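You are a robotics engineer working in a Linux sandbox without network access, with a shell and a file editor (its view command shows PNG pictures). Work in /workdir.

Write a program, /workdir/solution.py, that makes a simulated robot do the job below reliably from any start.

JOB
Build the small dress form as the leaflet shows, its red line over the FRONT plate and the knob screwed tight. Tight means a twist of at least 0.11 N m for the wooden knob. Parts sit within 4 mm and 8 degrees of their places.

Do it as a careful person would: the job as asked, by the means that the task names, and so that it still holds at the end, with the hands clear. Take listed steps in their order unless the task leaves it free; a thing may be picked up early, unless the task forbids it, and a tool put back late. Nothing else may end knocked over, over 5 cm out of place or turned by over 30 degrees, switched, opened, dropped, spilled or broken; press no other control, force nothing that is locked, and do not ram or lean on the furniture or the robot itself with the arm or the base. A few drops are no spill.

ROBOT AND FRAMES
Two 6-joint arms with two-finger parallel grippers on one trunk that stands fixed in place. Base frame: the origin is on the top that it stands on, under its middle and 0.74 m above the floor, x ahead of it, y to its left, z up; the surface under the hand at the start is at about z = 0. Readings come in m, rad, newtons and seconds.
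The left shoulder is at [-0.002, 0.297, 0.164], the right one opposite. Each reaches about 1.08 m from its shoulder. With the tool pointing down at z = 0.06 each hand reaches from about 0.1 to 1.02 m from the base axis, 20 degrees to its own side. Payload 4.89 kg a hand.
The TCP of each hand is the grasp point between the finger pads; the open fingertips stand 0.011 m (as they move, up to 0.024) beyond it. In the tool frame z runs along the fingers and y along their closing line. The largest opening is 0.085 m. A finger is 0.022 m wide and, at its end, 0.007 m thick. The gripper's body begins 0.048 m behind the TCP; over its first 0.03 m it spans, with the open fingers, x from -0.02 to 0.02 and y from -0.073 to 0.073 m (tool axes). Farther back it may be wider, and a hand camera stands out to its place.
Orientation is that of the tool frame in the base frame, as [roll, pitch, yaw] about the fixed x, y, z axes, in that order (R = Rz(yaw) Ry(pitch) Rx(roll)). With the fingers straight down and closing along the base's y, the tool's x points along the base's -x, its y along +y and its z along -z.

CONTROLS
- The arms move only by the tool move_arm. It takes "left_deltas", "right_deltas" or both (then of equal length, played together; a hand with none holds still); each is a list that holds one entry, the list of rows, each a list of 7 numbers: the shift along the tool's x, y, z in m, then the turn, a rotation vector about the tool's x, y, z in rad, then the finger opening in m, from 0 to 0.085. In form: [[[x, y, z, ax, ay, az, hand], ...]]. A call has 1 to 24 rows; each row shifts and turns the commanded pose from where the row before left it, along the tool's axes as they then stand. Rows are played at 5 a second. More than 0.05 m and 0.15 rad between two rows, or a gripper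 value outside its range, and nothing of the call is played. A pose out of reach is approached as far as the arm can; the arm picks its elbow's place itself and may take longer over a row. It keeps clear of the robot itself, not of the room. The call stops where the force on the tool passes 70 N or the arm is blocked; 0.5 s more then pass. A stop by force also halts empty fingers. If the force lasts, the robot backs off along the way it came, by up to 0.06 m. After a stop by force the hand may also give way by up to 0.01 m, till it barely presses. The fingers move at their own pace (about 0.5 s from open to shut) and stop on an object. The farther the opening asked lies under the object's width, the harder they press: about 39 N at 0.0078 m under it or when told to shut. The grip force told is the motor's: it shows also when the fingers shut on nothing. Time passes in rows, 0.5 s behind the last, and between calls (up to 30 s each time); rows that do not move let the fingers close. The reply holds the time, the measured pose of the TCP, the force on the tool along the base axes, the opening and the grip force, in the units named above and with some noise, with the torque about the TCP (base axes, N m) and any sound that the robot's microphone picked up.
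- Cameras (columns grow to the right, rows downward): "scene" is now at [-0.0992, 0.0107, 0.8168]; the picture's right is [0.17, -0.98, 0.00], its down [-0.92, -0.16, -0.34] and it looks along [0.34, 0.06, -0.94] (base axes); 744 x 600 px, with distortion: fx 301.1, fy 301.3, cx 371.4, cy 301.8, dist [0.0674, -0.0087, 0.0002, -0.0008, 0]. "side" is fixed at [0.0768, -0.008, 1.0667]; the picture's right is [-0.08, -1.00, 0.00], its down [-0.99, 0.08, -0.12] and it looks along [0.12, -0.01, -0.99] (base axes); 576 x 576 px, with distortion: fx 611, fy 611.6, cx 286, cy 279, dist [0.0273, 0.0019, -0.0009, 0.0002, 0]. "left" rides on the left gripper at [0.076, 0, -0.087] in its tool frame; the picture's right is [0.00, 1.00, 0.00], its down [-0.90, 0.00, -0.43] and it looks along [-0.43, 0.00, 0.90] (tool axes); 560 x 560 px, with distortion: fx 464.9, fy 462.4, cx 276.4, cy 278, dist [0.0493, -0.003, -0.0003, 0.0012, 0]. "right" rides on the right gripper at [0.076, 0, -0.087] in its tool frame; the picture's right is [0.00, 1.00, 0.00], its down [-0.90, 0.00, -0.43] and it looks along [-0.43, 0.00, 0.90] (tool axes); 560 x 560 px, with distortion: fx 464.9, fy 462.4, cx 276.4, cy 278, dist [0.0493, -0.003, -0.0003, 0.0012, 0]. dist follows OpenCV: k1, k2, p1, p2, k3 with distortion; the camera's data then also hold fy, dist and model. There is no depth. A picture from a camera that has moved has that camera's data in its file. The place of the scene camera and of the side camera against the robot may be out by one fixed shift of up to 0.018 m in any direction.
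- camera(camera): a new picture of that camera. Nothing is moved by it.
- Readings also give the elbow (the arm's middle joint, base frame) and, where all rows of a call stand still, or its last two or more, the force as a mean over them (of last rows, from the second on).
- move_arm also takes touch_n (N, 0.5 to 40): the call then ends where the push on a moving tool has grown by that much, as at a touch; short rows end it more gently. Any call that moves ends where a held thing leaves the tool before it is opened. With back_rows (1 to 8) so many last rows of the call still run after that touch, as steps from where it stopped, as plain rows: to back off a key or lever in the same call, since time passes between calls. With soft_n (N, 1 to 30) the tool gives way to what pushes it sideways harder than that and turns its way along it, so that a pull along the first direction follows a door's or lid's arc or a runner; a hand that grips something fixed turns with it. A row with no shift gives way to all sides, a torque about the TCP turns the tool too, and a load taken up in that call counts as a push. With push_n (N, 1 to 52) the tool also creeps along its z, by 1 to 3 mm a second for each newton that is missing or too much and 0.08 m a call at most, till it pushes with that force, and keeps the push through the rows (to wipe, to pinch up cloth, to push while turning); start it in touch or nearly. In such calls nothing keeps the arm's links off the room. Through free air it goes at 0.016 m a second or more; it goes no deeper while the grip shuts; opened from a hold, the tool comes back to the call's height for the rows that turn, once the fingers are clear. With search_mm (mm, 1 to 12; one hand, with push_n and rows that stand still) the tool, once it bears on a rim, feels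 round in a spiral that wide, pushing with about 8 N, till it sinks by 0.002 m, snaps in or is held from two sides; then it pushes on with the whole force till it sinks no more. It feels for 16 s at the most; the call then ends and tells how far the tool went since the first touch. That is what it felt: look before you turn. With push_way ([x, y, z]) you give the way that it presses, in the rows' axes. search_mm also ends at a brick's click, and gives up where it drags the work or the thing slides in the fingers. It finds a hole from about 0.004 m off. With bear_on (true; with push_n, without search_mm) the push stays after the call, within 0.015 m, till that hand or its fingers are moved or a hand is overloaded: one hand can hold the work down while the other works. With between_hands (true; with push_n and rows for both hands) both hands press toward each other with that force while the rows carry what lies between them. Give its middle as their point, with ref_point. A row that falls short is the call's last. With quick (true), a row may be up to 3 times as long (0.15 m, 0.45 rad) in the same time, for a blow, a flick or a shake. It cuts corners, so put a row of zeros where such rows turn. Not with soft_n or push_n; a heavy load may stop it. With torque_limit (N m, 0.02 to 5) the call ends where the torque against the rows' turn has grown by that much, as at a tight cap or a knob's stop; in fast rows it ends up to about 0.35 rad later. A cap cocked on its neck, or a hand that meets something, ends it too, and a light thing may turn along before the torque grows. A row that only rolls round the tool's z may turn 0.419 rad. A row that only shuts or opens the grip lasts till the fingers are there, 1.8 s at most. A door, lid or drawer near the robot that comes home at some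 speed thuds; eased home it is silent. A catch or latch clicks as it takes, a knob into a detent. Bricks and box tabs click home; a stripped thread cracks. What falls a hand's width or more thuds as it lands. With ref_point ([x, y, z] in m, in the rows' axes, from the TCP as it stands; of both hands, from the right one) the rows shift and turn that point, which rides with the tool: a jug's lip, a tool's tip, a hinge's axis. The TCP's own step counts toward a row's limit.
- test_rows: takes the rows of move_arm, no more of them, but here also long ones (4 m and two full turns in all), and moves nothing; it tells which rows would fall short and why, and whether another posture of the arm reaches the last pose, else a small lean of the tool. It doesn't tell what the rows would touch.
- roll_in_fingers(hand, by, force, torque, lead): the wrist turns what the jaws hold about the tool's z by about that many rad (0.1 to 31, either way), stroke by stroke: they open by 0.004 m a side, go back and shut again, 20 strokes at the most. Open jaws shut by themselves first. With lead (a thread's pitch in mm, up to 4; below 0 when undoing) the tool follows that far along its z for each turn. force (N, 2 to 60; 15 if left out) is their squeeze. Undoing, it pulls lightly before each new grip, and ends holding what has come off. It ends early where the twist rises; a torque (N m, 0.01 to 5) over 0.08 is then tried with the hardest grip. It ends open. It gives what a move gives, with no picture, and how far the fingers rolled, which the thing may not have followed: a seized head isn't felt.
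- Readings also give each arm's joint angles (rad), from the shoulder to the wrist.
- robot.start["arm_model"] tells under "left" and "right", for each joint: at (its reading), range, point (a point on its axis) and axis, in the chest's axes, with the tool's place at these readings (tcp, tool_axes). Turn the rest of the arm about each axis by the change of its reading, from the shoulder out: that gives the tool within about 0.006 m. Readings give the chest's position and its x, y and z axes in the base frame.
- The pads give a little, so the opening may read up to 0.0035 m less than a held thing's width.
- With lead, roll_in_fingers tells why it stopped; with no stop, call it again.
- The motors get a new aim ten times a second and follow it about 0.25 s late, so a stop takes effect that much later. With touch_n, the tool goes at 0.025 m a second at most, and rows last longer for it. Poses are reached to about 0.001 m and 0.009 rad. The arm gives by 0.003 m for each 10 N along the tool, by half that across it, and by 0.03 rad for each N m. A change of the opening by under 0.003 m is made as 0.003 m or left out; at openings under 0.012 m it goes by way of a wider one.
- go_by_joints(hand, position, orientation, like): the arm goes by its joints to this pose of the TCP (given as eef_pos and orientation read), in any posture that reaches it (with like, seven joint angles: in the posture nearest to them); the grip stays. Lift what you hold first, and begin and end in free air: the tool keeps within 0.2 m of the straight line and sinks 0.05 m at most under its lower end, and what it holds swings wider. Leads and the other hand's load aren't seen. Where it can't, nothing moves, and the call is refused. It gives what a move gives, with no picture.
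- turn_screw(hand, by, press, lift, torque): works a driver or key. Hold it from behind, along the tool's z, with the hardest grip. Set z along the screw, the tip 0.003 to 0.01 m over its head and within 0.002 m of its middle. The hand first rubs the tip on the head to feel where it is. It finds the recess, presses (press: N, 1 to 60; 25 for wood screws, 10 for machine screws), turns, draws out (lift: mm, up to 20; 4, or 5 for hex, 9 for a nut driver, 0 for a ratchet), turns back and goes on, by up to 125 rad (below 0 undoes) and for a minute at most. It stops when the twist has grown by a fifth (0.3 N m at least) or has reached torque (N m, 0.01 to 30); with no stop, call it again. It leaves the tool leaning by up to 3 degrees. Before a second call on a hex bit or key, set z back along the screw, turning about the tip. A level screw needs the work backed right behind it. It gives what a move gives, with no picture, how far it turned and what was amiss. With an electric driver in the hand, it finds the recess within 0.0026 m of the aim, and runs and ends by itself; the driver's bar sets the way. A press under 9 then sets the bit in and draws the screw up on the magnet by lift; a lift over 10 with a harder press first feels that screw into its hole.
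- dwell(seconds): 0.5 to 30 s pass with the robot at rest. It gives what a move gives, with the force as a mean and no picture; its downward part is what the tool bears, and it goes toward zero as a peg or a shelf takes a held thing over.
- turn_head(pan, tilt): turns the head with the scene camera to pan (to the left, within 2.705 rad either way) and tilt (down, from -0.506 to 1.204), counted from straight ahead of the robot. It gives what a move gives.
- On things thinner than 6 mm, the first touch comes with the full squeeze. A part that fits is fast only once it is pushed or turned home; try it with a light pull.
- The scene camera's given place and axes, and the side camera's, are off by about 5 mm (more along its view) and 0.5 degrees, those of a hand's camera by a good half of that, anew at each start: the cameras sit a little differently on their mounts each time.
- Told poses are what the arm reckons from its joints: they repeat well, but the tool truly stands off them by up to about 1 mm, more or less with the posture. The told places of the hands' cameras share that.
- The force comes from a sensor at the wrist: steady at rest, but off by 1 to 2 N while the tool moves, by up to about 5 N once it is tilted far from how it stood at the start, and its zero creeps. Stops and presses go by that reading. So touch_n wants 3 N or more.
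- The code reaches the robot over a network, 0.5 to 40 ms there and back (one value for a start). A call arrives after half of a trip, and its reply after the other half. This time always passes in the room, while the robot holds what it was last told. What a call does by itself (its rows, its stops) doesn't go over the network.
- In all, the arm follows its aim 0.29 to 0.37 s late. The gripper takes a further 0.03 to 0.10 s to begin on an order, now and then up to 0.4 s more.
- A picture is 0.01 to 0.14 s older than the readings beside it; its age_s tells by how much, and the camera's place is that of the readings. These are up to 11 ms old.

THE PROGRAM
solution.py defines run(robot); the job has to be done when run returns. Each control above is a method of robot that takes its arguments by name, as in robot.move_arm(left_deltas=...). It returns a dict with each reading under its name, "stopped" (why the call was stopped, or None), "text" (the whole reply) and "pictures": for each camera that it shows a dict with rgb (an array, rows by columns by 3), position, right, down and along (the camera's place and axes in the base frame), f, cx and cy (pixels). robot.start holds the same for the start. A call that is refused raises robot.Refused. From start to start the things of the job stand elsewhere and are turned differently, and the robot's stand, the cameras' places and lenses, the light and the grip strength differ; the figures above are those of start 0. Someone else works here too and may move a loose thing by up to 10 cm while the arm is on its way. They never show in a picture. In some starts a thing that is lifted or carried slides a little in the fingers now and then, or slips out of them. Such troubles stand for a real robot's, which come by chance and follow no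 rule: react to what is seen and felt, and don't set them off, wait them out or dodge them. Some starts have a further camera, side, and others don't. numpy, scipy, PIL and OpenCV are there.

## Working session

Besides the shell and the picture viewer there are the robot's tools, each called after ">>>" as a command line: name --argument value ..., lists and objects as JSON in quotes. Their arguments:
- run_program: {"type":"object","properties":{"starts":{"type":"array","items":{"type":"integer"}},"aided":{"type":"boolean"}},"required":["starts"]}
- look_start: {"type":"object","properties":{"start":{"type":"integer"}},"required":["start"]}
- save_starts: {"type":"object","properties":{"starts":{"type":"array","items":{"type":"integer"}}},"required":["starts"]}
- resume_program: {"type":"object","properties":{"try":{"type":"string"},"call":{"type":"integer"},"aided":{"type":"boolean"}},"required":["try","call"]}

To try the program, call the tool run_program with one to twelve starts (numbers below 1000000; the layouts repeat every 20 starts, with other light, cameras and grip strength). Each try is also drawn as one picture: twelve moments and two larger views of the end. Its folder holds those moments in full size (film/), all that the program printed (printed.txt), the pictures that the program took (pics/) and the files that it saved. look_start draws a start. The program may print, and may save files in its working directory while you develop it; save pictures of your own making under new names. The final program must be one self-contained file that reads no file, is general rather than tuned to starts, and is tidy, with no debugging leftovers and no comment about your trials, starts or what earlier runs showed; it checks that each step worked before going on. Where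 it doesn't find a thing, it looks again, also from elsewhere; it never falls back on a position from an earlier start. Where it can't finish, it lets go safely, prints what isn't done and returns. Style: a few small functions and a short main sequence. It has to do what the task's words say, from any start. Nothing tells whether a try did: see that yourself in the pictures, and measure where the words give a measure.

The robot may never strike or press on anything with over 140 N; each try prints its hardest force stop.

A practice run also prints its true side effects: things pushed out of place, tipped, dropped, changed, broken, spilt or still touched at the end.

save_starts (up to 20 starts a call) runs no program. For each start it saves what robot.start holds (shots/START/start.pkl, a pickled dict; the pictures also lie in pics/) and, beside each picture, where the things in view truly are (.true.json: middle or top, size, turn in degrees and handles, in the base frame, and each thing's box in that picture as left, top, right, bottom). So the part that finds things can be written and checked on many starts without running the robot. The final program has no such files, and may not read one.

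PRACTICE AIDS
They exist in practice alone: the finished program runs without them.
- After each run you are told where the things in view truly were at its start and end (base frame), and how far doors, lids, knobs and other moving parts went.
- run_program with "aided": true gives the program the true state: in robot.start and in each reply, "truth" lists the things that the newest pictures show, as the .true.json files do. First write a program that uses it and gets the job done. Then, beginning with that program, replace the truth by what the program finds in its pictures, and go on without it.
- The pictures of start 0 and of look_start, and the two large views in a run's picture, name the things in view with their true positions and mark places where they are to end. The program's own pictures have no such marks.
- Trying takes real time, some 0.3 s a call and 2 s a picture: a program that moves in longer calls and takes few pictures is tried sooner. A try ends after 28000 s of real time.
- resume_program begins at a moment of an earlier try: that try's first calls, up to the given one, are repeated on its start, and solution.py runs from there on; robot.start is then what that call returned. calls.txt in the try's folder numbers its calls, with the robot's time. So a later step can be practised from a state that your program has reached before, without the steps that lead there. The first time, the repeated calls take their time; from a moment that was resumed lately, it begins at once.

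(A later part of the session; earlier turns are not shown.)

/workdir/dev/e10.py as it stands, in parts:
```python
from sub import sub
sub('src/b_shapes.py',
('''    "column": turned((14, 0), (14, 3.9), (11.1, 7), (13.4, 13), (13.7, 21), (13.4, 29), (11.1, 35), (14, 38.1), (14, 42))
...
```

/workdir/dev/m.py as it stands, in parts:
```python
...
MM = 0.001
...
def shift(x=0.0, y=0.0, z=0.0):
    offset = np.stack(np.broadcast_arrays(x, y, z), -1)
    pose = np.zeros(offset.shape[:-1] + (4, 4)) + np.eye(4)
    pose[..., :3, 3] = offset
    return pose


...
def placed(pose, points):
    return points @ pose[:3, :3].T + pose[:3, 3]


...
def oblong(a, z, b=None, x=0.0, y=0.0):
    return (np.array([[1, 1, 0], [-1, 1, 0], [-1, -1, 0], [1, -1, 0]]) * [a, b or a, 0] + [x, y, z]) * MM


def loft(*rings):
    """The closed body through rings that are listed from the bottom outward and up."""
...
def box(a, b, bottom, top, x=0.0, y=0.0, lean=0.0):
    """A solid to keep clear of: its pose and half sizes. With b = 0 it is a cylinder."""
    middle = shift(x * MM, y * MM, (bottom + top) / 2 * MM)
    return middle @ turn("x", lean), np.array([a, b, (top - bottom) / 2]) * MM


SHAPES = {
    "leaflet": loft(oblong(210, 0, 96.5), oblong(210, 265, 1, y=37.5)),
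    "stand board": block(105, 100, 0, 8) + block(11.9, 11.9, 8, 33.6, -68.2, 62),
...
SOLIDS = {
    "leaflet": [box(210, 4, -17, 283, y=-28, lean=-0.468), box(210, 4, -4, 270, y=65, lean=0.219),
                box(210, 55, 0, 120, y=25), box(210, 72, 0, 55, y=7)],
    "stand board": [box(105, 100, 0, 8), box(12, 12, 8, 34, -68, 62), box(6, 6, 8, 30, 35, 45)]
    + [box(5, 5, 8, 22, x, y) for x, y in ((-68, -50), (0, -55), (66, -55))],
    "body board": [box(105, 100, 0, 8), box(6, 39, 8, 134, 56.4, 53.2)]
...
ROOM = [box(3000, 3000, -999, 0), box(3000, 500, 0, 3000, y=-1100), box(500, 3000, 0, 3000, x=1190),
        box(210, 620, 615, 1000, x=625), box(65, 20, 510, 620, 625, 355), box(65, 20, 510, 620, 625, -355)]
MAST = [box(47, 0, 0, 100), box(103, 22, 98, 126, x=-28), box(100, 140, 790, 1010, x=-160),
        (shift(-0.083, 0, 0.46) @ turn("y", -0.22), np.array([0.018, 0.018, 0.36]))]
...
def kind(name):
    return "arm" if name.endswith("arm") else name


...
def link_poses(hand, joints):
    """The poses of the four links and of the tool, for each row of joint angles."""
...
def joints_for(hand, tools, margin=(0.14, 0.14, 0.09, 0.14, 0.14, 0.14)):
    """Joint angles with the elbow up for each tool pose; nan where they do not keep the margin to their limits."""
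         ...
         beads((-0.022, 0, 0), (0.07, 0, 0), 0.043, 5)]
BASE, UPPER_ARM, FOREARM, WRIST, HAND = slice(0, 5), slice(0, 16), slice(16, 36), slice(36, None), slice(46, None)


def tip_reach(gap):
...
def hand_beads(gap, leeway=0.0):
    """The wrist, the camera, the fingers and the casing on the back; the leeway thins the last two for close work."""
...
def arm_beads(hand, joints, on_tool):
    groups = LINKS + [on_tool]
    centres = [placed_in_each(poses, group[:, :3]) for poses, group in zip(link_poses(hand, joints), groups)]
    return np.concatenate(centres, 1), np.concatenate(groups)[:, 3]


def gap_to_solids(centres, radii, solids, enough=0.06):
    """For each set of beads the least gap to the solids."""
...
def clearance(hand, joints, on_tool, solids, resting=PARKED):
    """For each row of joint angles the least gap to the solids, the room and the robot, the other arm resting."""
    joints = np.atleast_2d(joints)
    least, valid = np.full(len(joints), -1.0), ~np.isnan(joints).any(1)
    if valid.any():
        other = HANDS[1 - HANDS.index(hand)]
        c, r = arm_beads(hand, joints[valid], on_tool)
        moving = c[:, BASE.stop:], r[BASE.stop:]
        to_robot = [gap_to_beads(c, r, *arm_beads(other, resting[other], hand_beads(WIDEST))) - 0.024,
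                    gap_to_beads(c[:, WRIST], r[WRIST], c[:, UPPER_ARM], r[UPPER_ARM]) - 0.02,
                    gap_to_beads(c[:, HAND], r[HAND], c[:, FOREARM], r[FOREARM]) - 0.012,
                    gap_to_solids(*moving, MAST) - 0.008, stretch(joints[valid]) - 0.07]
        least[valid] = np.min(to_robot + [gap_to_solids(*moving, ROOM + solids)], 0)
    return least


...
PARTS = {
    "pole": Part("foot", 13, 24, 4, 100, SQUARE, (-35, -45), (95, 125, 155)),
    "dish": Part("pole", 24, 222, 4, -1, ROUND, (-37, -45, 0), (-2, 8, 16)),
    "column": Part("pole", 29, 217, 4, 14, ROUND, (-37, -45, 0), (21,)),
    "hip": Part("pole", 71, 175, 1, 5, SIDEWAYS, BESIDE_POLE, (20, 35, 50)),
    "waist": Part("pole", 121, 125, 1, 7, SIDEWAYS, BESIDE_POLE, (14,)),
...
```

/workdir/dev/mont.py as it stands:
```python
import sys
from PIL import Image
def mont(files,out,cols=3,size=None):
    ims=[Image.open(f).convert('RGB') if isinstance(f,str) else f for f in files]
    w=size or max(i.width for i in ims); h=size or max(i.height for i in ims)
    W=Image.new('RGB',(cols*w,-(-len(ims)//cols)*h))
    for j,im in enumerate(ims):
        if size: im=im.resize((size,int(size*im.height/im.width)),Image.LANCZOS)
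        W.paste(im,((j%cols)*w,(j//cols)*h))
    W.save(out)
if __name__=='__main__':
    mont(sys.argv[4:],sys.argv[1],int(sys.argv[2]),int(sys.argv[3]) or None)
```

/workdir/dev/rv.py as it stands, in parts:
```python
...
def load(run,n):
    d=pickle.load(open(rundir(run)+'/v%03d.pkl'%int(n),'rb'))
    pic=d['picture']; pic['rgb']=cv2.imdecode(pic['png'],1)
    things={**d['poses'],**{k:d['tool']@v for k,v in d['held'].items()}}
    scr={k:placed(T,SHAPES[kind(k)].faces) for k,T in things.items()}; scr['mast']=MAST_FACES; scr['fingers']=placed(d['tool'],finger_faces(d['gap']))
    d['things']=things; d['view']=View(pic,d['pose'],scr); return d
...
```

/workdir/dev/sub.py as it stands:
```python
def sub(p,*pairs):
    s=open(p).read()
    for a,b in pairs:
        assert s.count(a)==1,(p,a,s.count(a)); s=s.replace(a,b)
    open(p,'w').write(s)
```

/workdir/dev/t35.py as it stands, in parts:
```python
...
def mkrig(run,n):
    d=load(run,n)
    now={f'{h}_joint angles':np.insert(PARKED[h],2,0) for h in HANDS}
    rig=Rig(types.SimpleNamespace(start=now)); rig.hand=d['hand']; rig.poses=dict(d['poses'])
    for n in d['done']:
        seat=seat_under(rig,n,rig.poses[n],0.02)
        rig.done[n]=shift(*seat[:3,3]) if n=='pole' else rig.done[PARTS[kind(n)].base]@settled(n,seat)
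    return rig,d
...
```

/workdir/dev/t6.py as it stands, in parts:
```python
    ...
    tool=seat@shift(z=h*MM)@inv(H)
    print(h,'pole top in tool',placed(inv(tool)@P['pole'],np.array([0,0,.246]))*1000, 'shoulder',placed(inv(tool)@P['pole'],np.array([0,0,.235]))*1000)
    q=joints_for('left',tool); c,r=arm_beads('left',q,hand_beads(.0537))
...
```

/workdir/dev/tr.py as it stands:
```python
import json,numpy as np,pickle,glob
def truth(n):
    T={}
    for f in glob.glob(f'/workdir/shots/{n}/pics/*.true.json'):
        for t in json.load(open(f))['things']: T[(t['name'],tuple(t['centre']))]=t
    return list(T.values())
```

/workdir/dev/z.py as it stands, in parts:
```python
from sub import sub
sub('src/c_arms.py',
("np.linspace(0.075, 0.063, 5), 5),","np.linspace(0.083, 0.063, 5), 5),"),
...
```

>>> resume_program --try "039_start258" --call 489

```text
start 258: the program ran to its end; ended at 1371 s after 3 calls; force stops 0; side effects: none; picture: runs/042_start258/film.png
truly, at the start (base frame, m): iron foot middle [0.147, -0.003, 0.019], turned -72.0 degrees; square pole middle [0.182, 0.293, 0.131], turned -92.0 degrees; pin dish middle [0.161, 0.19, 0.021], turned -92.0 degrees; wooden column middle [0.07, 0.297, 0.029], turned -92.0 degrees; hip piece middle [0.094, -0.16, 0.033], turned -92.0 degrees; waist piece middle [0.088, -0.264, 0.022], turned -93.0 degrees; bust piece middle [0.189, -0.169, 0.046], turned -93.0 degrees; neck plate middle [0.062, 0.229, 0.013], turned -92.0 degrees; arm middle [0.166, -0.292, 0.083], turned -93.0 degrees; arm middle [0.216, -0.294, 0.083], turned -93.0 degrees; wooden knob middle [0.06, 0.163, 0.022], turned -92.0 degrees; dress form leaflet middle [0.388, -0.02, 0.133], turned -104.0 degrees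; body parts board middle [0.142, -0.215, 0.067], turned -93.0 degrees
truly, at the end (base frame, m): iron foot middle [0.147, -0.003, 0.019], turned -72.0 degrees; square pole middle [0.147, -0.002, 0.135], turned -72.0 degrees; pin dish middle [0.147, -0.003, 0.044], turned -162.0 degrees; wooden column middle [0.147, -0.002, 0.063], turned 18.0 degrees; hip piece middle [0.149, -0.002, 0.109], turned -72.0 degrees; waist piece middle [0.147, -0.002, 0.148], turned -72.0 degrees; bust piece middle [0.144, -0.003, 0.2], turned -72.0 degrees; neck plate middle [0.147, -0.001, 0.243], turned 18.0 degrees; arm middle [0.375, 0.284, 0.01], turned -145.0 degrees; arm middle [0.164, -0.053, 0.159], turned -72.0 degrees; wooden knob middle [0.147, -0.001, 0.262], turned 168.0 degrees; stand parts board middle [0.118, 0.227, 0.017], turned -92.0 degrees; dress form leaflet middle [0.388, -0.02, 0.133], turned -104.0 degrees
time: 1370.5
left_eef_pos: [-0.0507, 0.2758, 0.6582]
left_orientation: [-3.14, 0.0, 1.743]
left_force: [0.2, -0.2, 0.0]
left_moment: [0.03, 0.02, 0.03]
left_finger_gap: 0.0853
left_grasp_force: 0.0
left_joint angles: [1.395, -0.398, 0.0, 0.895, 0.497, 1.569, -0.003]
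left_elbow: [0.0239, 0.5809, 0.5559]
right_eef_pos: [0.3509, 0.327, 0.0681]
right_orientation: [-2.951, 0.257, 2.222]
right_force: [1.2, 0.6, 0.0]
right_moment: [-0.04, 0.15, -0.11]
right_finger_gap: 0.0444
right_grasp_force: 0.1
right_joint angles: [1.077, 1.086, 0.0, 0.578, 1.382, 1.719, 2.042]
right_elbow: [0.2319, -0.0861, 0.362]
right joints allow a turn about the tool's z of: [0.873, -5.061]
the right upper arm leant on something, up to 79 N
chest position: [-0.0001, 0.0002, 0.164]
chest axes: [[1.0, 0.0, 0.0], [0.0, 1.0, 0.0], [0.0, 0.0, 1.0]]
head pan, tilt: [0.12, 1.122]
hardest press of base, trunk or arm so far: 78 N
stops so far: 1
stopped in row 6 (right hand): the arm was blocked (upper arm on something outside); the commanded pose is now the measured one
```

>>> resume_program --try "030_start219" --call 130

```text
start 219: the program ran to its end; ended at 305 s after 3 calls; force stops 0; side effects: form column is still touched; picture: runs/043_start219/film.png
truly, at the start (base frame, m): iron foot middle [0.182, 0.011, 0.019], turned -113.0 degrees; square pole middle [0.231, 0.293, 0.131], turned -90.0 degrees; pin dish middle [0.214, 0.19, 0.021], turned -90.0 degrees; wooden column middle [0.119, 0.293, 0.029], turned -90.0 degrees; hip piece middle [0.109, -0.16, 0.033], turned -101.0 degrees; waist piece middle [0.087, -0.262, 0.022], turned -101.0 degrees; bust piece middle [0.202, -0.183, 0.046], turned -101.0 degrees; neck plate middle [0.114, 0.225, 0.013], turned -90.0 degrees; arm middle [0.161, -0.302, 0.083], turned -101.0 degrees; arm middle [0.21, -0.311, 0.083], turned -101.0 degrees; wooden knob middle [0.114, 0.159, 0.022], turned -90.0 degrees; dress form leaflet middle [0.454, 0.028, 0.133], turned -98.0 degrees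; stand parts board middle [0.169, 0.225, 0.017], turned -90.0 degrees
truly, at the end (base frame, m): iron foot middle [0.182, 0.011, 0.019], turned -113.0 degrees; square pole middle [0.183, 0.015, 0.135], turned -113.0 degrees; pin dish middle [0.182, 0.012, 0.044], turned -113.0 degrees; wooden column middle [0.183, 0.013, 0.07], turned -113.0 degrees; hip piece middle [0.109, -0.16, 0.033], turned -101.0 degrees; waist piece middle [0.087, -0.262, 0.022], turned -101.0 degrees; bust piece middle [0.202, -0.183, 0.046], turned -101.0 degrees; neck plate middle [0.114, 0.225, 0.013], turned -90.0 degrees; arm middle [0.161, -0.302, 0.083], turned -101.0 degrees; arm middle [0.21, -0.311, 0.083], turned -101.0 degrees; wooden knob middle [0.114, 0.159, 0.022], turned -90.0 degrees; stand parts board middle [0.169, 0.225, 0.017], turned -90.0 degrees; body parts board middle [0.149, -0.221, 0.067], turned -101.0 degrees; dress form leaflet middle [0.454, 0.028, 0.133], turned -98.0 degrees
time: 305.0
left_eef_pos: [0.1779, 0.0056, 0.0889]
left_orientation: [-3.122, 0.632, -2.154]
left_force: [-1.5, -1.6, 0.4]
left_moment: [0.03, 0.05, 0.07]
left_finger_gap: 0.0273
left_grasp_force: 22.7
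left_joint angles: [1.25, 0.284, 0.0, 1.97, 1.847, 2.066, 2.337]
left_elbow: [0.091, 0.3039, 0.572]
right_eef_pos: [-0.0611, -0.2525, 0.7268]
right_orientation: [3.138, 0.004, -1.642]
right_force: [0.1, 0.1, 0.3]
right_moment: [0.02, 0.04, 0.01]
right_finger_gap: 0.0853
right_grasp_force: 0.1
right_joint angles: [1.485, -0.086, 0.0, 0.323, 0.241, 1.567, -0.016]
right_elbow: [0.0501, -0.4559, 0.587]
left joints allow a turn about the tool's z of: [5.411, -0.698]
chest position: [0.0001, -0.0, 0.164]
chest axes: [[1.0, 0.0, 0.0], [0.0, 1.0, 0.0], [0.0, 0.0, 1.0]]
head pan, tilt: [-0.045, 1.216]
```

```bash
cd /workdir/dev; cat > t57.py <<'E'
from t35 import *
def rep(rig,hand,q,names):
    q=np.array([q]); L=link_poses(hand,q); c,r=arm_beads(hand,q,hand_beads(.03))
    for nm,sl,k in (('upper',slice(9,23),1),('fore',slice(23,38),2),('wrist',slice(38,43),3)):
        per={n:gap_to_solids(c[:,sl],r[sl],[(P@pl,s) for pl,s in SOLIDS[kind(n)]],.1).min() for n,P in rig.poses.items()}
        for i,s in enumerate(MAST): per[f'mast{i}']=gap_to_solids(c[:,sl],r[sl],[s],.1).min()
        for i,s in enumerate(ROOM): per[f'room{i}']=gap_to_solids(c[:,sl],r[sl],[s],.1).min()
        print('   ',nm,{n:round(float(v*1000),1) for n,v in per.items() if v<.09})
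        for n,p in names.items(): print('        ',n,'in link',(placed(inv(L[k][0]),p)*1000).round(1))
    print('elbow origin',(L[1][0]@shift(z=.425))[:3,3],L[2][0][:3,3])
rig,d=mkrig('39.258',125); rep(rig,'right',[1.077,1.086,0.578,1.382,1.719,2.042],{'knob top':np.array([.147,-.001,.276])})
rig,d=mkrig('30.219',39); rep(rig,'left',[1.25,0.284,1.97,1.847,2.066,2.337],{'pole top':np.array([.184,.018,.259])})
E
python t57.py; sed -n 128,133p ../runs/030_start219/calls.txt; cat ../runs/043_start219/printed.txt | tail -5
```

```text
    upper {'pole': 45.5, 'bust': 61.3, 'neck plate': 52.5, 'knob': 26.5, 'first arm': 75.0, 'mast3': 77.4}
         knob top in link [ 92.1 -16.  415.1]
    fore {'leaflet': 59.2, 'knob': 74.9}
         knob top in link [ 82.5 115.   42. ]
    wrist {}
         knob top in link [-328.3  -12.  -146.7]
elbow origin [ 0.117 -0.023  0.362] [ 0.232 -0.086  0.362]
    upper {}
         pole top in link [ 377.1 -128.9  209. ]
    fore {'pole': 22.5, 'mast3': 89.4}
         pole top in link [ 52.4   2.1 431.4]
    wrist {'pole': 86.0, 'mast3': 50.8}
         pole top in link [  23.6 -124.9  -61.2]
elbow origin [-0.033  0.263  0.572] [0.091 0.305 0.572]
128 294.2 s move_arm
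129 299.6 s move_arm
130 305.0 s move_arm
131 305.9 s move_arm
132 307.4 s move_arm
133 308.6 s move_arm
right_elbow: [0.0501, -0.4559, 0.587]
left joints allow a turn about the tool's z of: [5.411, -0.698]
chest position: [0.0001, -0.0, 0.164]
chest axes: [[1.0, 0.0, 0.0], [0.0, 1.0, 0.0], [0.0, 0.0, 1.0]]
head pan, tilt: [-0.045, 1.216]
```

```bash
cd /workdir; ls runs/042_start258/pics runs/043_start219/pics; python - <<'E'
from PIL import Image
import glob
ims=[Image.open(sorted(glob.glob(f'runs/{r}/pics/*scene*.png'))[-1]).convert('RGB') for r in ('042_start258','043_start219')]
W=Image.new('RGB',(1600,800))
for i,im in enumerate(ims): W.paste(im.crop((172,130,572,530)).resize((800,800),Image.LANCZOS),(800*i,0))
W.save('pics/a.png')
E
```

```text
runs/042_start258/pics:
542_scene.json
542_scene.png
543_left.json
543_left.png
544_right.json
544_right.png

runs/043_start219/pics:
160_scene.json
160_scene.png
161_left.json
161_left.png
162_right.json
162_right.png
```

View /workdir/pics/a.png

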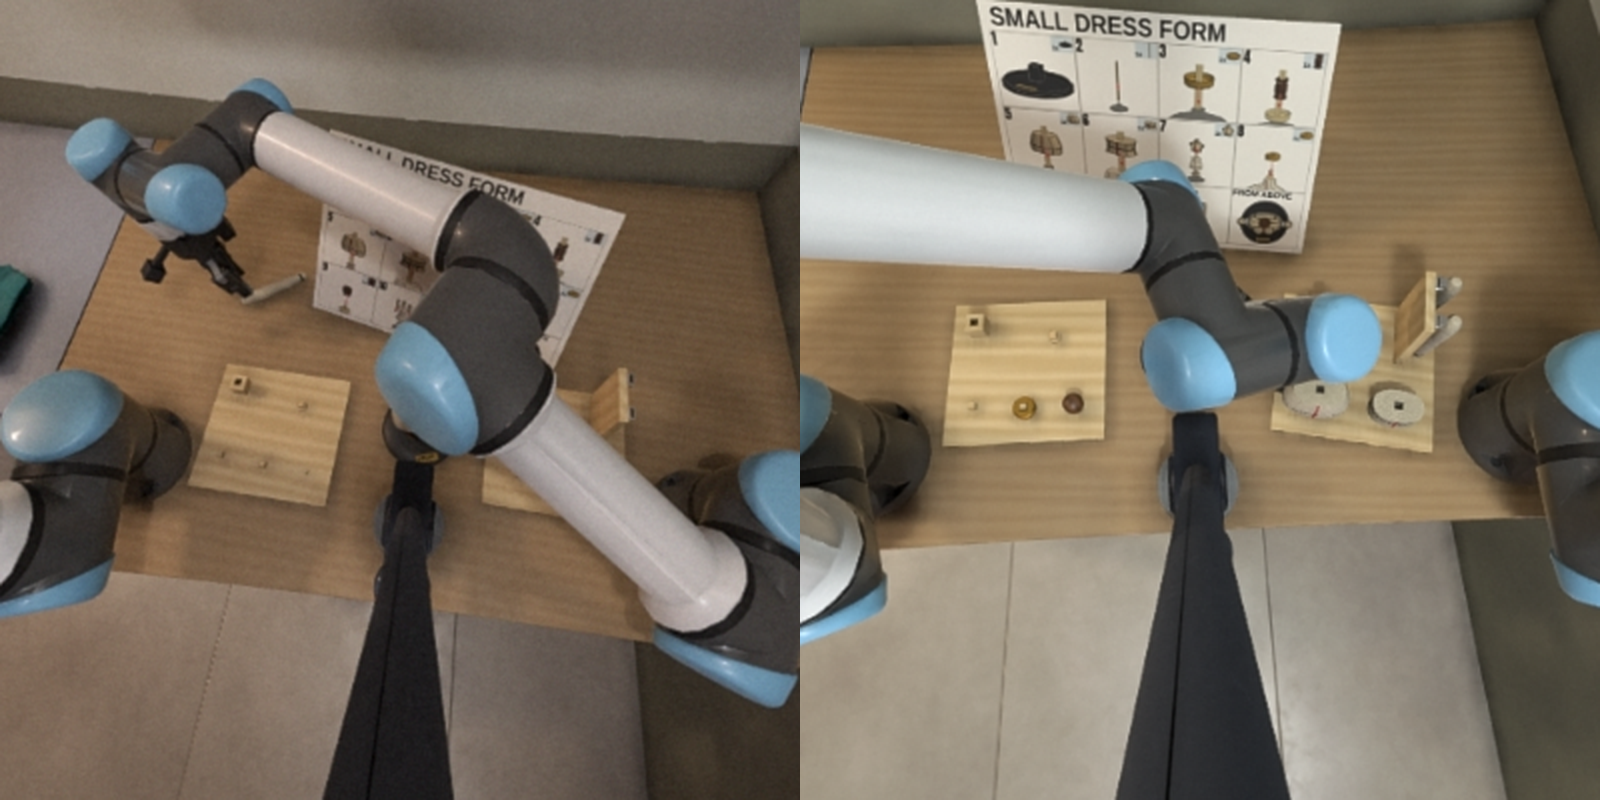

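```bash
cd /workdir/dev; cat > t58.py <<'E'
from rv import *
import collections
G={'shoulder':slice(5,11),'upper':slice(11,17),'elbow':slice(17,24),'fore':slice(24,32),'foreend':slice(32,38),'wrist1':slice(38,43),'wrist2':slice(43,46)}
R=collections.defaultdict(list)
for run in sorted(glob.glob('../runs/0[23]*/v001.pkl')):
    dr=run[:-8]; last=None
    for f in sorted(glob.glob(dr+'v*.pkl')):
        d=pickle.load(open(f,'rb'))
        if 'foot' not in d['poses']: continue
        tools=[d['tool']]
        for n,it in d['held'].items():
            p=d['tool']@it; P=PARTS[kind(n)]
            if P.base=='pole' and 'pole' in d['poses'] and norm((p-d['poses']['pole'])[:2,3])<.006:
                tools.append(shift(z=d['poses']['pole'][2,3]+P.seat*MM-p[2,3])@d['tool'])
        q=joints_for(d['hand'],tools,0.0); q=q[~np.isnan(q).any(1)]
        if not len(q): continue
        c,r=arm_beads(d['hand'],q,hand_beads(.03))
        S={k:[(P@pl,s) for pl,s in SOLIDS[kind(k)]] for k,P in d['poses'].items() if k!='leaflet'}
        allS=sum(S.values(),[])
        for g,sl in G.items():
            if gap_to_solids(c[:,sl],r[sl],allS).min()<.04:
                v,k=min((gap_to_solids(c[:,sl],r[sl],s).min(),k) for k,s in S.items()); R[g].append((round(float(v*1000)),k,f[8:-4]))
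for g in G: print(g,len(R[g]),sorted(R[g])[:12])
E
time python t58.py; cat tplan.py | head -40
```

```text
shoulder 62 [(12, 'body board', '028_start187/v068'), (14, 'body board', '028_start187/v056'), (14, 'body board', '028_start187/v067'), (15, 'second arm', '030_start201/v052'), (17, 'body board', '039_start258/v117'), (17, 'body board', '039_start258/v155'), (18, 'body board', '039_start258/v156'), (18, 'second arm', '032_start239/v136'), (19, 'body board', '028_start187/v059'), (20, 'body board', '032_start235/v053'), (20, 'body board', '039_start258/v110'), (21, 'body board', '039_start258/v113')]
upper 0 []
elbow 10 [(18, 'pole', '039_start261/v062'), (21, 'knob', '028_start174/v101'), (24, 'pole', '028_start187/v060'), (27, 'knob', '028_start174/v100'), (34, 'pole', '028_start187/v065'), (37, 'knob', '039_start258/v115'), (37, 'pole', '032_start248/v099'), (38, 'knob', '030_start213/v097'), (39, 'knob', '039_start258/v125'), (39, 'pole', '039_start256/v064')]
fore 13 [(18, 'pole', '030_start229/v059'), (35, 'pole', '025_start137/v035'), (37, 'pole', '025_start139/v059'), (37, 'pole', '028_start180/v037'), (37, 'pole', '028_start180/v038'), (38, 'pole', '025_start140/v036'), (38, 'pole', '025_start140/v037'), (39, 'pole', '028_start160/v036'), (39, 'pole', '028_start160/v037'), (40, 'pole', '024_start109/v043'), (40, 'pole', '030_start229/v060'), (40, 'pole', '039_start260/v040')]
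foreend 82 [(17, 'pole', '024_start111/v006'), (17, 'pole', '032_start236/v034'), (18, 'pole', '025_start137/v035'), (19, 'pole', '028_start176/v034'), (20, 'pole', '025_start137/v043'), (20, 'pole', '030_start211/v006'), (20, 'pole', '039_start251/v006'), (21, 'pole', '032_start231/v006'), (22, 'knob', '039_start258/v107'), (22, 'pole', '039_start256/v034'), (24, 'pole', '025_start128/v048'), (25, 'pole', '032_start248/v051')]
wrist1 43 [(17, 'pole', '025_start137/v043'), (25, 'knob', '039_start258/v107'), (26, 'pole', '024_start100/v047'), (26, 'pole', '030_start229/v087'), (27, 'knob', '039_start258/v135'), (27, 'knob', '039_start258/v143'), (27, 'pole', '028_start174/v042'), (27, 'pole', '030_start211/v034'), (27, 'pole', '039_start254/v042'), (28, 'pole', '030_start217/v047'), (29, 'pole', '024_start107/v065'), (29, 'pole', '032_start231/v034')]
wrist2 63 [(12, 'pole', '025_start135/v046'), (13, 'pole', '024_start109/v033'), (14, 'pole', '028_start169/v035'), (14, 'pole', '032_start235/v043'), (15, 'pole', '030_start229/v035'), (16, 'pole', '030_start215/v049'), (16, 'pole', '039_start255/v043'), (20, 'pole', '024_start109/v076'), (20, 'pole', '028_start169/v062'), (20, 'pole', '030_start229/v110'), (22, 'bust', '028_start174/v097'), (24, 'pole', '028_start164/v057')]
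import sys,time,pickle
from m import *
import m
from tr import truth
m.log=lambda *a:None
def setup(n):
    class R: start=pickle.load(open(f'../shots/{n}/start.pkl','rb'))
    rig=Rig(R); P=true_poses(truth(n))
    P['stand board']=P['dish']@shift(-.0347,-.0451,-.014)
    if 'body board' not in P: P['body board']=P['hip']@shift(.052,.0525,-.008)
    rig.poses={k:P[k] for k in('foot','leaflet','stand board','body board')}
    for b in PEGS: rig.poses.update({k:P[b]@T for k,T in on_pegs(b).items()})
    if n%20==0: rig.poses['bust']=P['bust']
    return rig
def solve(rig,name,out):
    try:
      for k in range(5):
        p=plan(rig,name)
        if p is None: raise Mishap()
        hand,g,seat,final=p; rig.hand=hand; G=grips(kind(name)); grip=G[0][g]; T=rig.poses[name]@grip
        out.append('%s %s%d/%d%s'%(name[:4],hand[0],np.degrees(np.arctan2(-T[0,1],T[1,1]))%360,round(np.degrees(np.arctan2(grip[2,0],-grip[2,2]))),'*' if G[2][g]>=20 else ''))
        if final: return seat
        rig.poses[name]=seat; out[-1]+=' >%.2f,%.2f%s'%(*seat[:2,3],'L' if seat[2,2]<.5 else '')
    except Mishap: pass
    out.append(name[:5]+' XXXX'); return seats(rig,name)[0]
if __name__=='__main__':
  for n in map(int,sys.argv[1:]):
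    rig=setup(n); out=[]; t=time.time()
    for name in STEPS:
        seat=solve(rig,name,out); rig.done[name]=shift(*seat[:3,3]) if name=='pole' else rig.done[PARTS[kind(name)].base]@settled(name,seat); rig.poses[name]=nominal(rig,name)
    print(n,'|'.join(out),'%.0fs'%(time.time()-t),flush=True)
real	0m39.644s
user	0m29.666s
sys	0m3.572s
```

```bash
cd /workdir/dev; export OMP_NUM_THREADS=1 OPENBLAS_NUM_THREADS=1; cat > e11.py <<'EOF'
from sub import sub
sub('src/b_shapes.py',
('loft(oblong(210, 0, 96.5), oblong(210, 265, 1, y=37.5))','loft(oblong(210, 0, 96.5), oblong(210, 267, 1, y=54))'),
('[box(210, 4, -17, 283, y=-28, lean=-0.468), box(210, 4, -4, 270, y=65, lean=0.219),','[box(210, 4, -19, 285, y=-21, lean=-0.512), box(210, 4, -2, 268, y=74, lean=0.155),'))
sub('src/c_arms.py',
('''slice(36, None), slice(46, None)
''','''slice(36, None), slice(46, None)
HOUSINGS = np.r_[17:24, 32:38]      # at both ends of the forearm; they need a wider berth
'''),
('''        least[valid] = np.min(to_robot + [gap_to_solids(*moving, ROOM + solids)], 0)
''','''        to_room = [gap_to_solids(*moving, ROOM + solids),
                   gap_to_solids(c[:, HOUSINGS], r[HOUSINGS], ROOM + solids) - 0.024]
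        least[valid] = np.min(to_robot + to_room, 0)
'''))
EOF
(python tplan.py 0 1 2 3 4 5 7 8 9 10 > o1.txt & python tplan.py 11 12 13 14 15 16 17 18 19 > o2.txt; wait); cat o1.txt o2.txt > before.txt; python e11.py; cat src/?_*.py aid.py > m.py; (python tplan.py 0 1 2 3 4 5 7 8 9 10 > o1.txt & python tplan.py 11 12 13 14 15 16 17 18 19 > o2.txt; wait); cat o1.txt o2.txt > after.txt; paste -d'\n' before.txt after.txt
```

```text
0 pole r180/-35|dish r348/-37|colu l78/-37|hip l92/-36|wais r92/30|bust r3/-75* >0.28,-0.33L|bust r9/-45* >0.25,-0.40|bust l96/0|neck r191/0|knob l281/0|firs r106/0|seco r77/0 18s
0 pole r180/-35|dish l213/-37|colu l78/-37|hip l92/-36|wais r92/30|bust r183/75* >0.28,-0.33L|bust r9/-45* >0.25,-0.40|bust l96/0|neck l78/-12|knob l281/0|firs r106/0|seco l77/0 30s
1 pole r178/-35|dish l211/-37|colu l99/-37|hip l83/-36|wais r263/-36|bust l263/0|neck r189/0|knob l76/0|firs l97/0|seco l248/0 2s
1 pole r178/-35|dish l211/-37|colu l99/-37|hip l83/-36|wais r263/-36|bust l263/0|neck l76/-12|knob l76/0|firs l97/0|seco l248/0 4s
2 pole r180/-35|dish l213/-45|colu l101/-37|hip l265/15 >0.34,0.36|hip l81/65|wais r265/-36|bust l265/0|neck r191/0|knob l348/0|firs l70/0|seco l250/0 4s
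2 pole r180/-35|dish l213/-45|colu l101/-37|hip l265/15 >0.34,0.36|hip l81/65|waist XXXX|bust l265/0|neck l78/-12|knob l348/0|firs l70/0|seco l250/0 10s
3 pole r178/-35|dish r211/-37|colu l99/-37|hip l269/15 >0.32,0.32|hip l251/-31|wais r269/-45|bust l269/0|neck r189/0|knob l99/0|firs l74/0|seco l254/0 3s
3 pole r178/-35|dish l189/-45|colu l99/-37|hip l269/15 >0.37,0.38|hip l289/-31|wais r269/-45|bust l269/0|neck l99/-12|knob l99/0|firs l74/0|seco l254/0 7s
4 pole r180/-35|dish r348/-37|colu l101/-37|hip l272/15 >0.34,0.36|hip l261/-36|wais r92/55|bust l272/0|neck l78/-12|knob l348/0|firs l77/0|seco l257/0 3s
4 pole r180/-35|dish r348/-37|colu l101/-37|hip l272/15 >0.34,0.36|hip l261/-36|wais r92/55|bust l272/0|neck l78/-12|knob l348/0|firs l77/0|seco l257/0 7s
5 pole r93/-35|dish r217/-37|colu l82/-37|hip l275/15 >0.32,0.32|hip l251/-31|wais r275/-36|bust l275/0|neck r82/0|knob l195/0|firs l80/0|seco l260/0 3s
5 pole r183/-35|dish l195/-37|colu l82/-37|hip l275/15 >0.32,0.32|hip l251/-31|wais r275/-45|bust l275/0|neck l82/-12|knob l195/0|firs l80/0|seco l260/0 6s
7 pole r180/-35|dish r348/-37|colu l78/-37|hip l284/15 >0.32,0.32|hip l251/-36|wais l284/-12 >0.37,0.35|wais l260/-36|bust l284/0|neck r191/0|knob l11/0|firs l89/0|seco l89/0 4s
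7 pole r180/-35|dish l213/-37|colu l78/-37|hip l284/15 >0.37,0.38|hip l289/-36|wais l284/-12 >0.37,0.35|wais l260/-36|bust l284/0|neck l78/-12|knob l11/0|firs l89/0|seco l89/0 6s
8 pole r176/-35|dish r209/-37|colu l97/-30* >0.36,0.27|colu l211/-37|hip l263/15 >0.34,0.39|hip r45/-31|wais l263/-12 >0.31,0.38|wais l254/-36|bust l263/0|neck r74/0|knob r97/15* >0.25,0.13|knob l317/0|firs l68/0|seco l248/0 45s
8 pole r176/-35|dish l187/-45|colu l97/-30* >0.38,0.27|colu l206/-37|hip l263/15 >0.34,0.39|hip r45/-31|wais l263/-12 >0.31,0.38|wais l254/-36|bust l263/0|neck r7/-12|knob r97/15* >0.25,0.13|knob l317/0|firs l68/0|seco l248/0 71s
9 pole r176/-35|dish r210/-37|colu l278/60* >0.38,0.27|colu l206/-37|hip l271/15 >0.34,0.39|hip r45/-36|wais r271/-36|bust r91/0|neck r98/0|knob r143/0|firs r105/0|seco l76/0 14s
9 pole r176/-35|dish l188/-37|colu l278/60* >0.38,0.27|colu l206/-37|hip l271/15 >0.41,0.39|hip l132/-36|wais l271/-12 >0.31,0.38|wais l254/-36|bust l271/0|neck r165/-12|knob r75/15* >0.25,0.13|knob l317/0|firs r105/0|seco l76/0 45s
10 pole r181/-35|dish r349/-37|colu l102/-37|hip l272/15 >0.45,0.37|hip l258/-36|wais r272/-36 >0.34,-0.40|wais r98/30|bust l272/0|neck r102/0|knob l102/0|firs l77/0|seco l257/0 5s
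10 pole r181/-35|dish r349/-45|colu l102/-37|hip l272/15 >0.45,0.37|hip l258/-36|wais r272/-45 >0.41,0.31|wais l152/-36|bust l272/0|neck l102/-12|knob l102/0|firs l77/0|seco l257/0 5s
11 pole r180/-35|dish r123/-45|colu l101/-37|hip l268/0 >0.41,0.30|hip l208/-31|wais r268/-36|bust r268/-12|neck r191/0|knob l348/0|firs l73/0|seco l253/0 9s
11 pole r180/-35|dish l213/-45|colu l101/-37|hip l268/15 >0.32,0.32|hip l251/-31|wais r268/-45|bust l88/0|neck l78/-12|knob l348/0|firs l73/0|seco l253/0 11s
12 pole r180/-35|dish r348/-37|colu l101/-37|hip l271/15 >0.42,0.39|hip l241/-36|wais r271/-45|bust l91/0|neck l101/-12|knob l281/0|firs l76/0|seco l256/0 4s
12 pole r180/-35|dish l213/-37|colu l101/-37|hip r91/30 >0.29,0.27|hip r359/-36|wais r271/-45|bust l271/0|neck l101/-12|knob l281/0|firs l76/0|seco l256/0 6s
13 pole r180/-35|dish r348/-37|colu l101/-37|hip r297/-31 >0.14,-0.15|hip l171/-36|wais l297/-36|bust l297/0|neck r78/0|knob r11/15* >0.18,-0.20|knob l33/0|firs r131/0|seco l102/0 27s
13 pole r180/-35|dish r348/-37|colu l101/-37|hip r297/-31 >0.14,-0.15|hip l171/-36|wais l297/-36|bust l297/0|neck l101/-12|knob l258/15* >0.34,0.33|knob l349/0|firs r131/0|seco l102/0 52s
14 pole r180/-35|dish r213/-37|colu l101/-37|hip l272/15 >0.32,0.32|hip l251/-36|wais r92/55|bust l92/0|neck r191/0|knob l348/0|firs l77/0|seco l257/0 4s
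14 pole r180/-35|dish r348/-37|colu l101/-37|hip l272/15 >0.37,0.38|hip l289/-36|wais r92/55|bust l272/0|neck l78/-12|knob l348/0|firs l77/0|seco l257/0 6s
15 pole r180/-35|dish l213/-37|colu l101/-37|hip r264/-31|wais r264/-45|bust l264/0|neck r78/0|knob r123/15* >0.37,-0.32|knob r17/0|firs l69/0|seco l249/0 29s
15 pole r180/-35|dish l213/-37|colu l101/-37|hip r264/-31|wais r264/-45|bust l264/0|neck l101/-12|knob l348/15* >0.33,0.32|knob l138/0|firs l69/0|seco l249/0 43s
16 pole r178/-35|dish r211/-37|colu l99/-37|hip l291/0 >0.41,0.30|hip l208/-36|wais l291/-12 >0.37,0.35|wais l260/-36|bust l291/0|neck r99/0|knob l99/0|firs r125/0|seco l96/0 5s
16 pole r178/-35|dish l189/-37|colu l99/-37|hip l291/15 >0.37,0.38|hip l289/-36|wais l291/-12 >0.37,0.35|wais l260/-36|bust l291/0|neck r99/0|knob l99/0|firs r125/0|seco l96/0 6s
17 pole r180/-35|dish r348/-37|colu l101/-37|hip l271/15 >0.32,0.32|hip l251/-36|wais r271/-36|bust l91/0|neck r191/0|knob l348/0|firs l76/0|seco l256/0 5s
17 pole r180/-35|dish r348/-45|colu l101/-37|hip l271/15 >0.32,0.32|hip l251/-36|wais r271/-45|bust l271/0|neck l78/-12|knob l348/0|firs l76/0|seco l256/0 4s
18 pole r178/-35|dish r211/-37|colu l99/-37|hip l267/15 >0.45,0.37|hip l258/-31|wais r267/-36|bust l267/0|neck r76/0|knob l346/0|firs l72/0|seco l252/0 5s
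18 pole r178/-35|dish l189/-45|colu l99/-37|hip l267/15 >0.32,0.32|hip l251/-31|wais r267/-45|bust l267/0|neck l76/-12|knob l346/0|firs l72/0|seco l252/0 5s
19 pole r180/-35|dish r213/-37|colu l101/-37|hip r259/-22 >0.33,0.28|hip l266/-36|wais r259/-36 >0.37,0.40|wais l243/-36|bust l79/0|neck r191/0|knob l11/0|firs l93/0|seco l244/0 5s
19 pole r180/-35|dish l236/-37|colu l101/-37|hip r259/-22 >0.34,0.36|hip l261/-36|wais r259/-45 >0.42,-0.41|wais r43/65|bust l79/0|neck l123/-12|knob l11/0|firs l93/0|seco l244/0 6s
```

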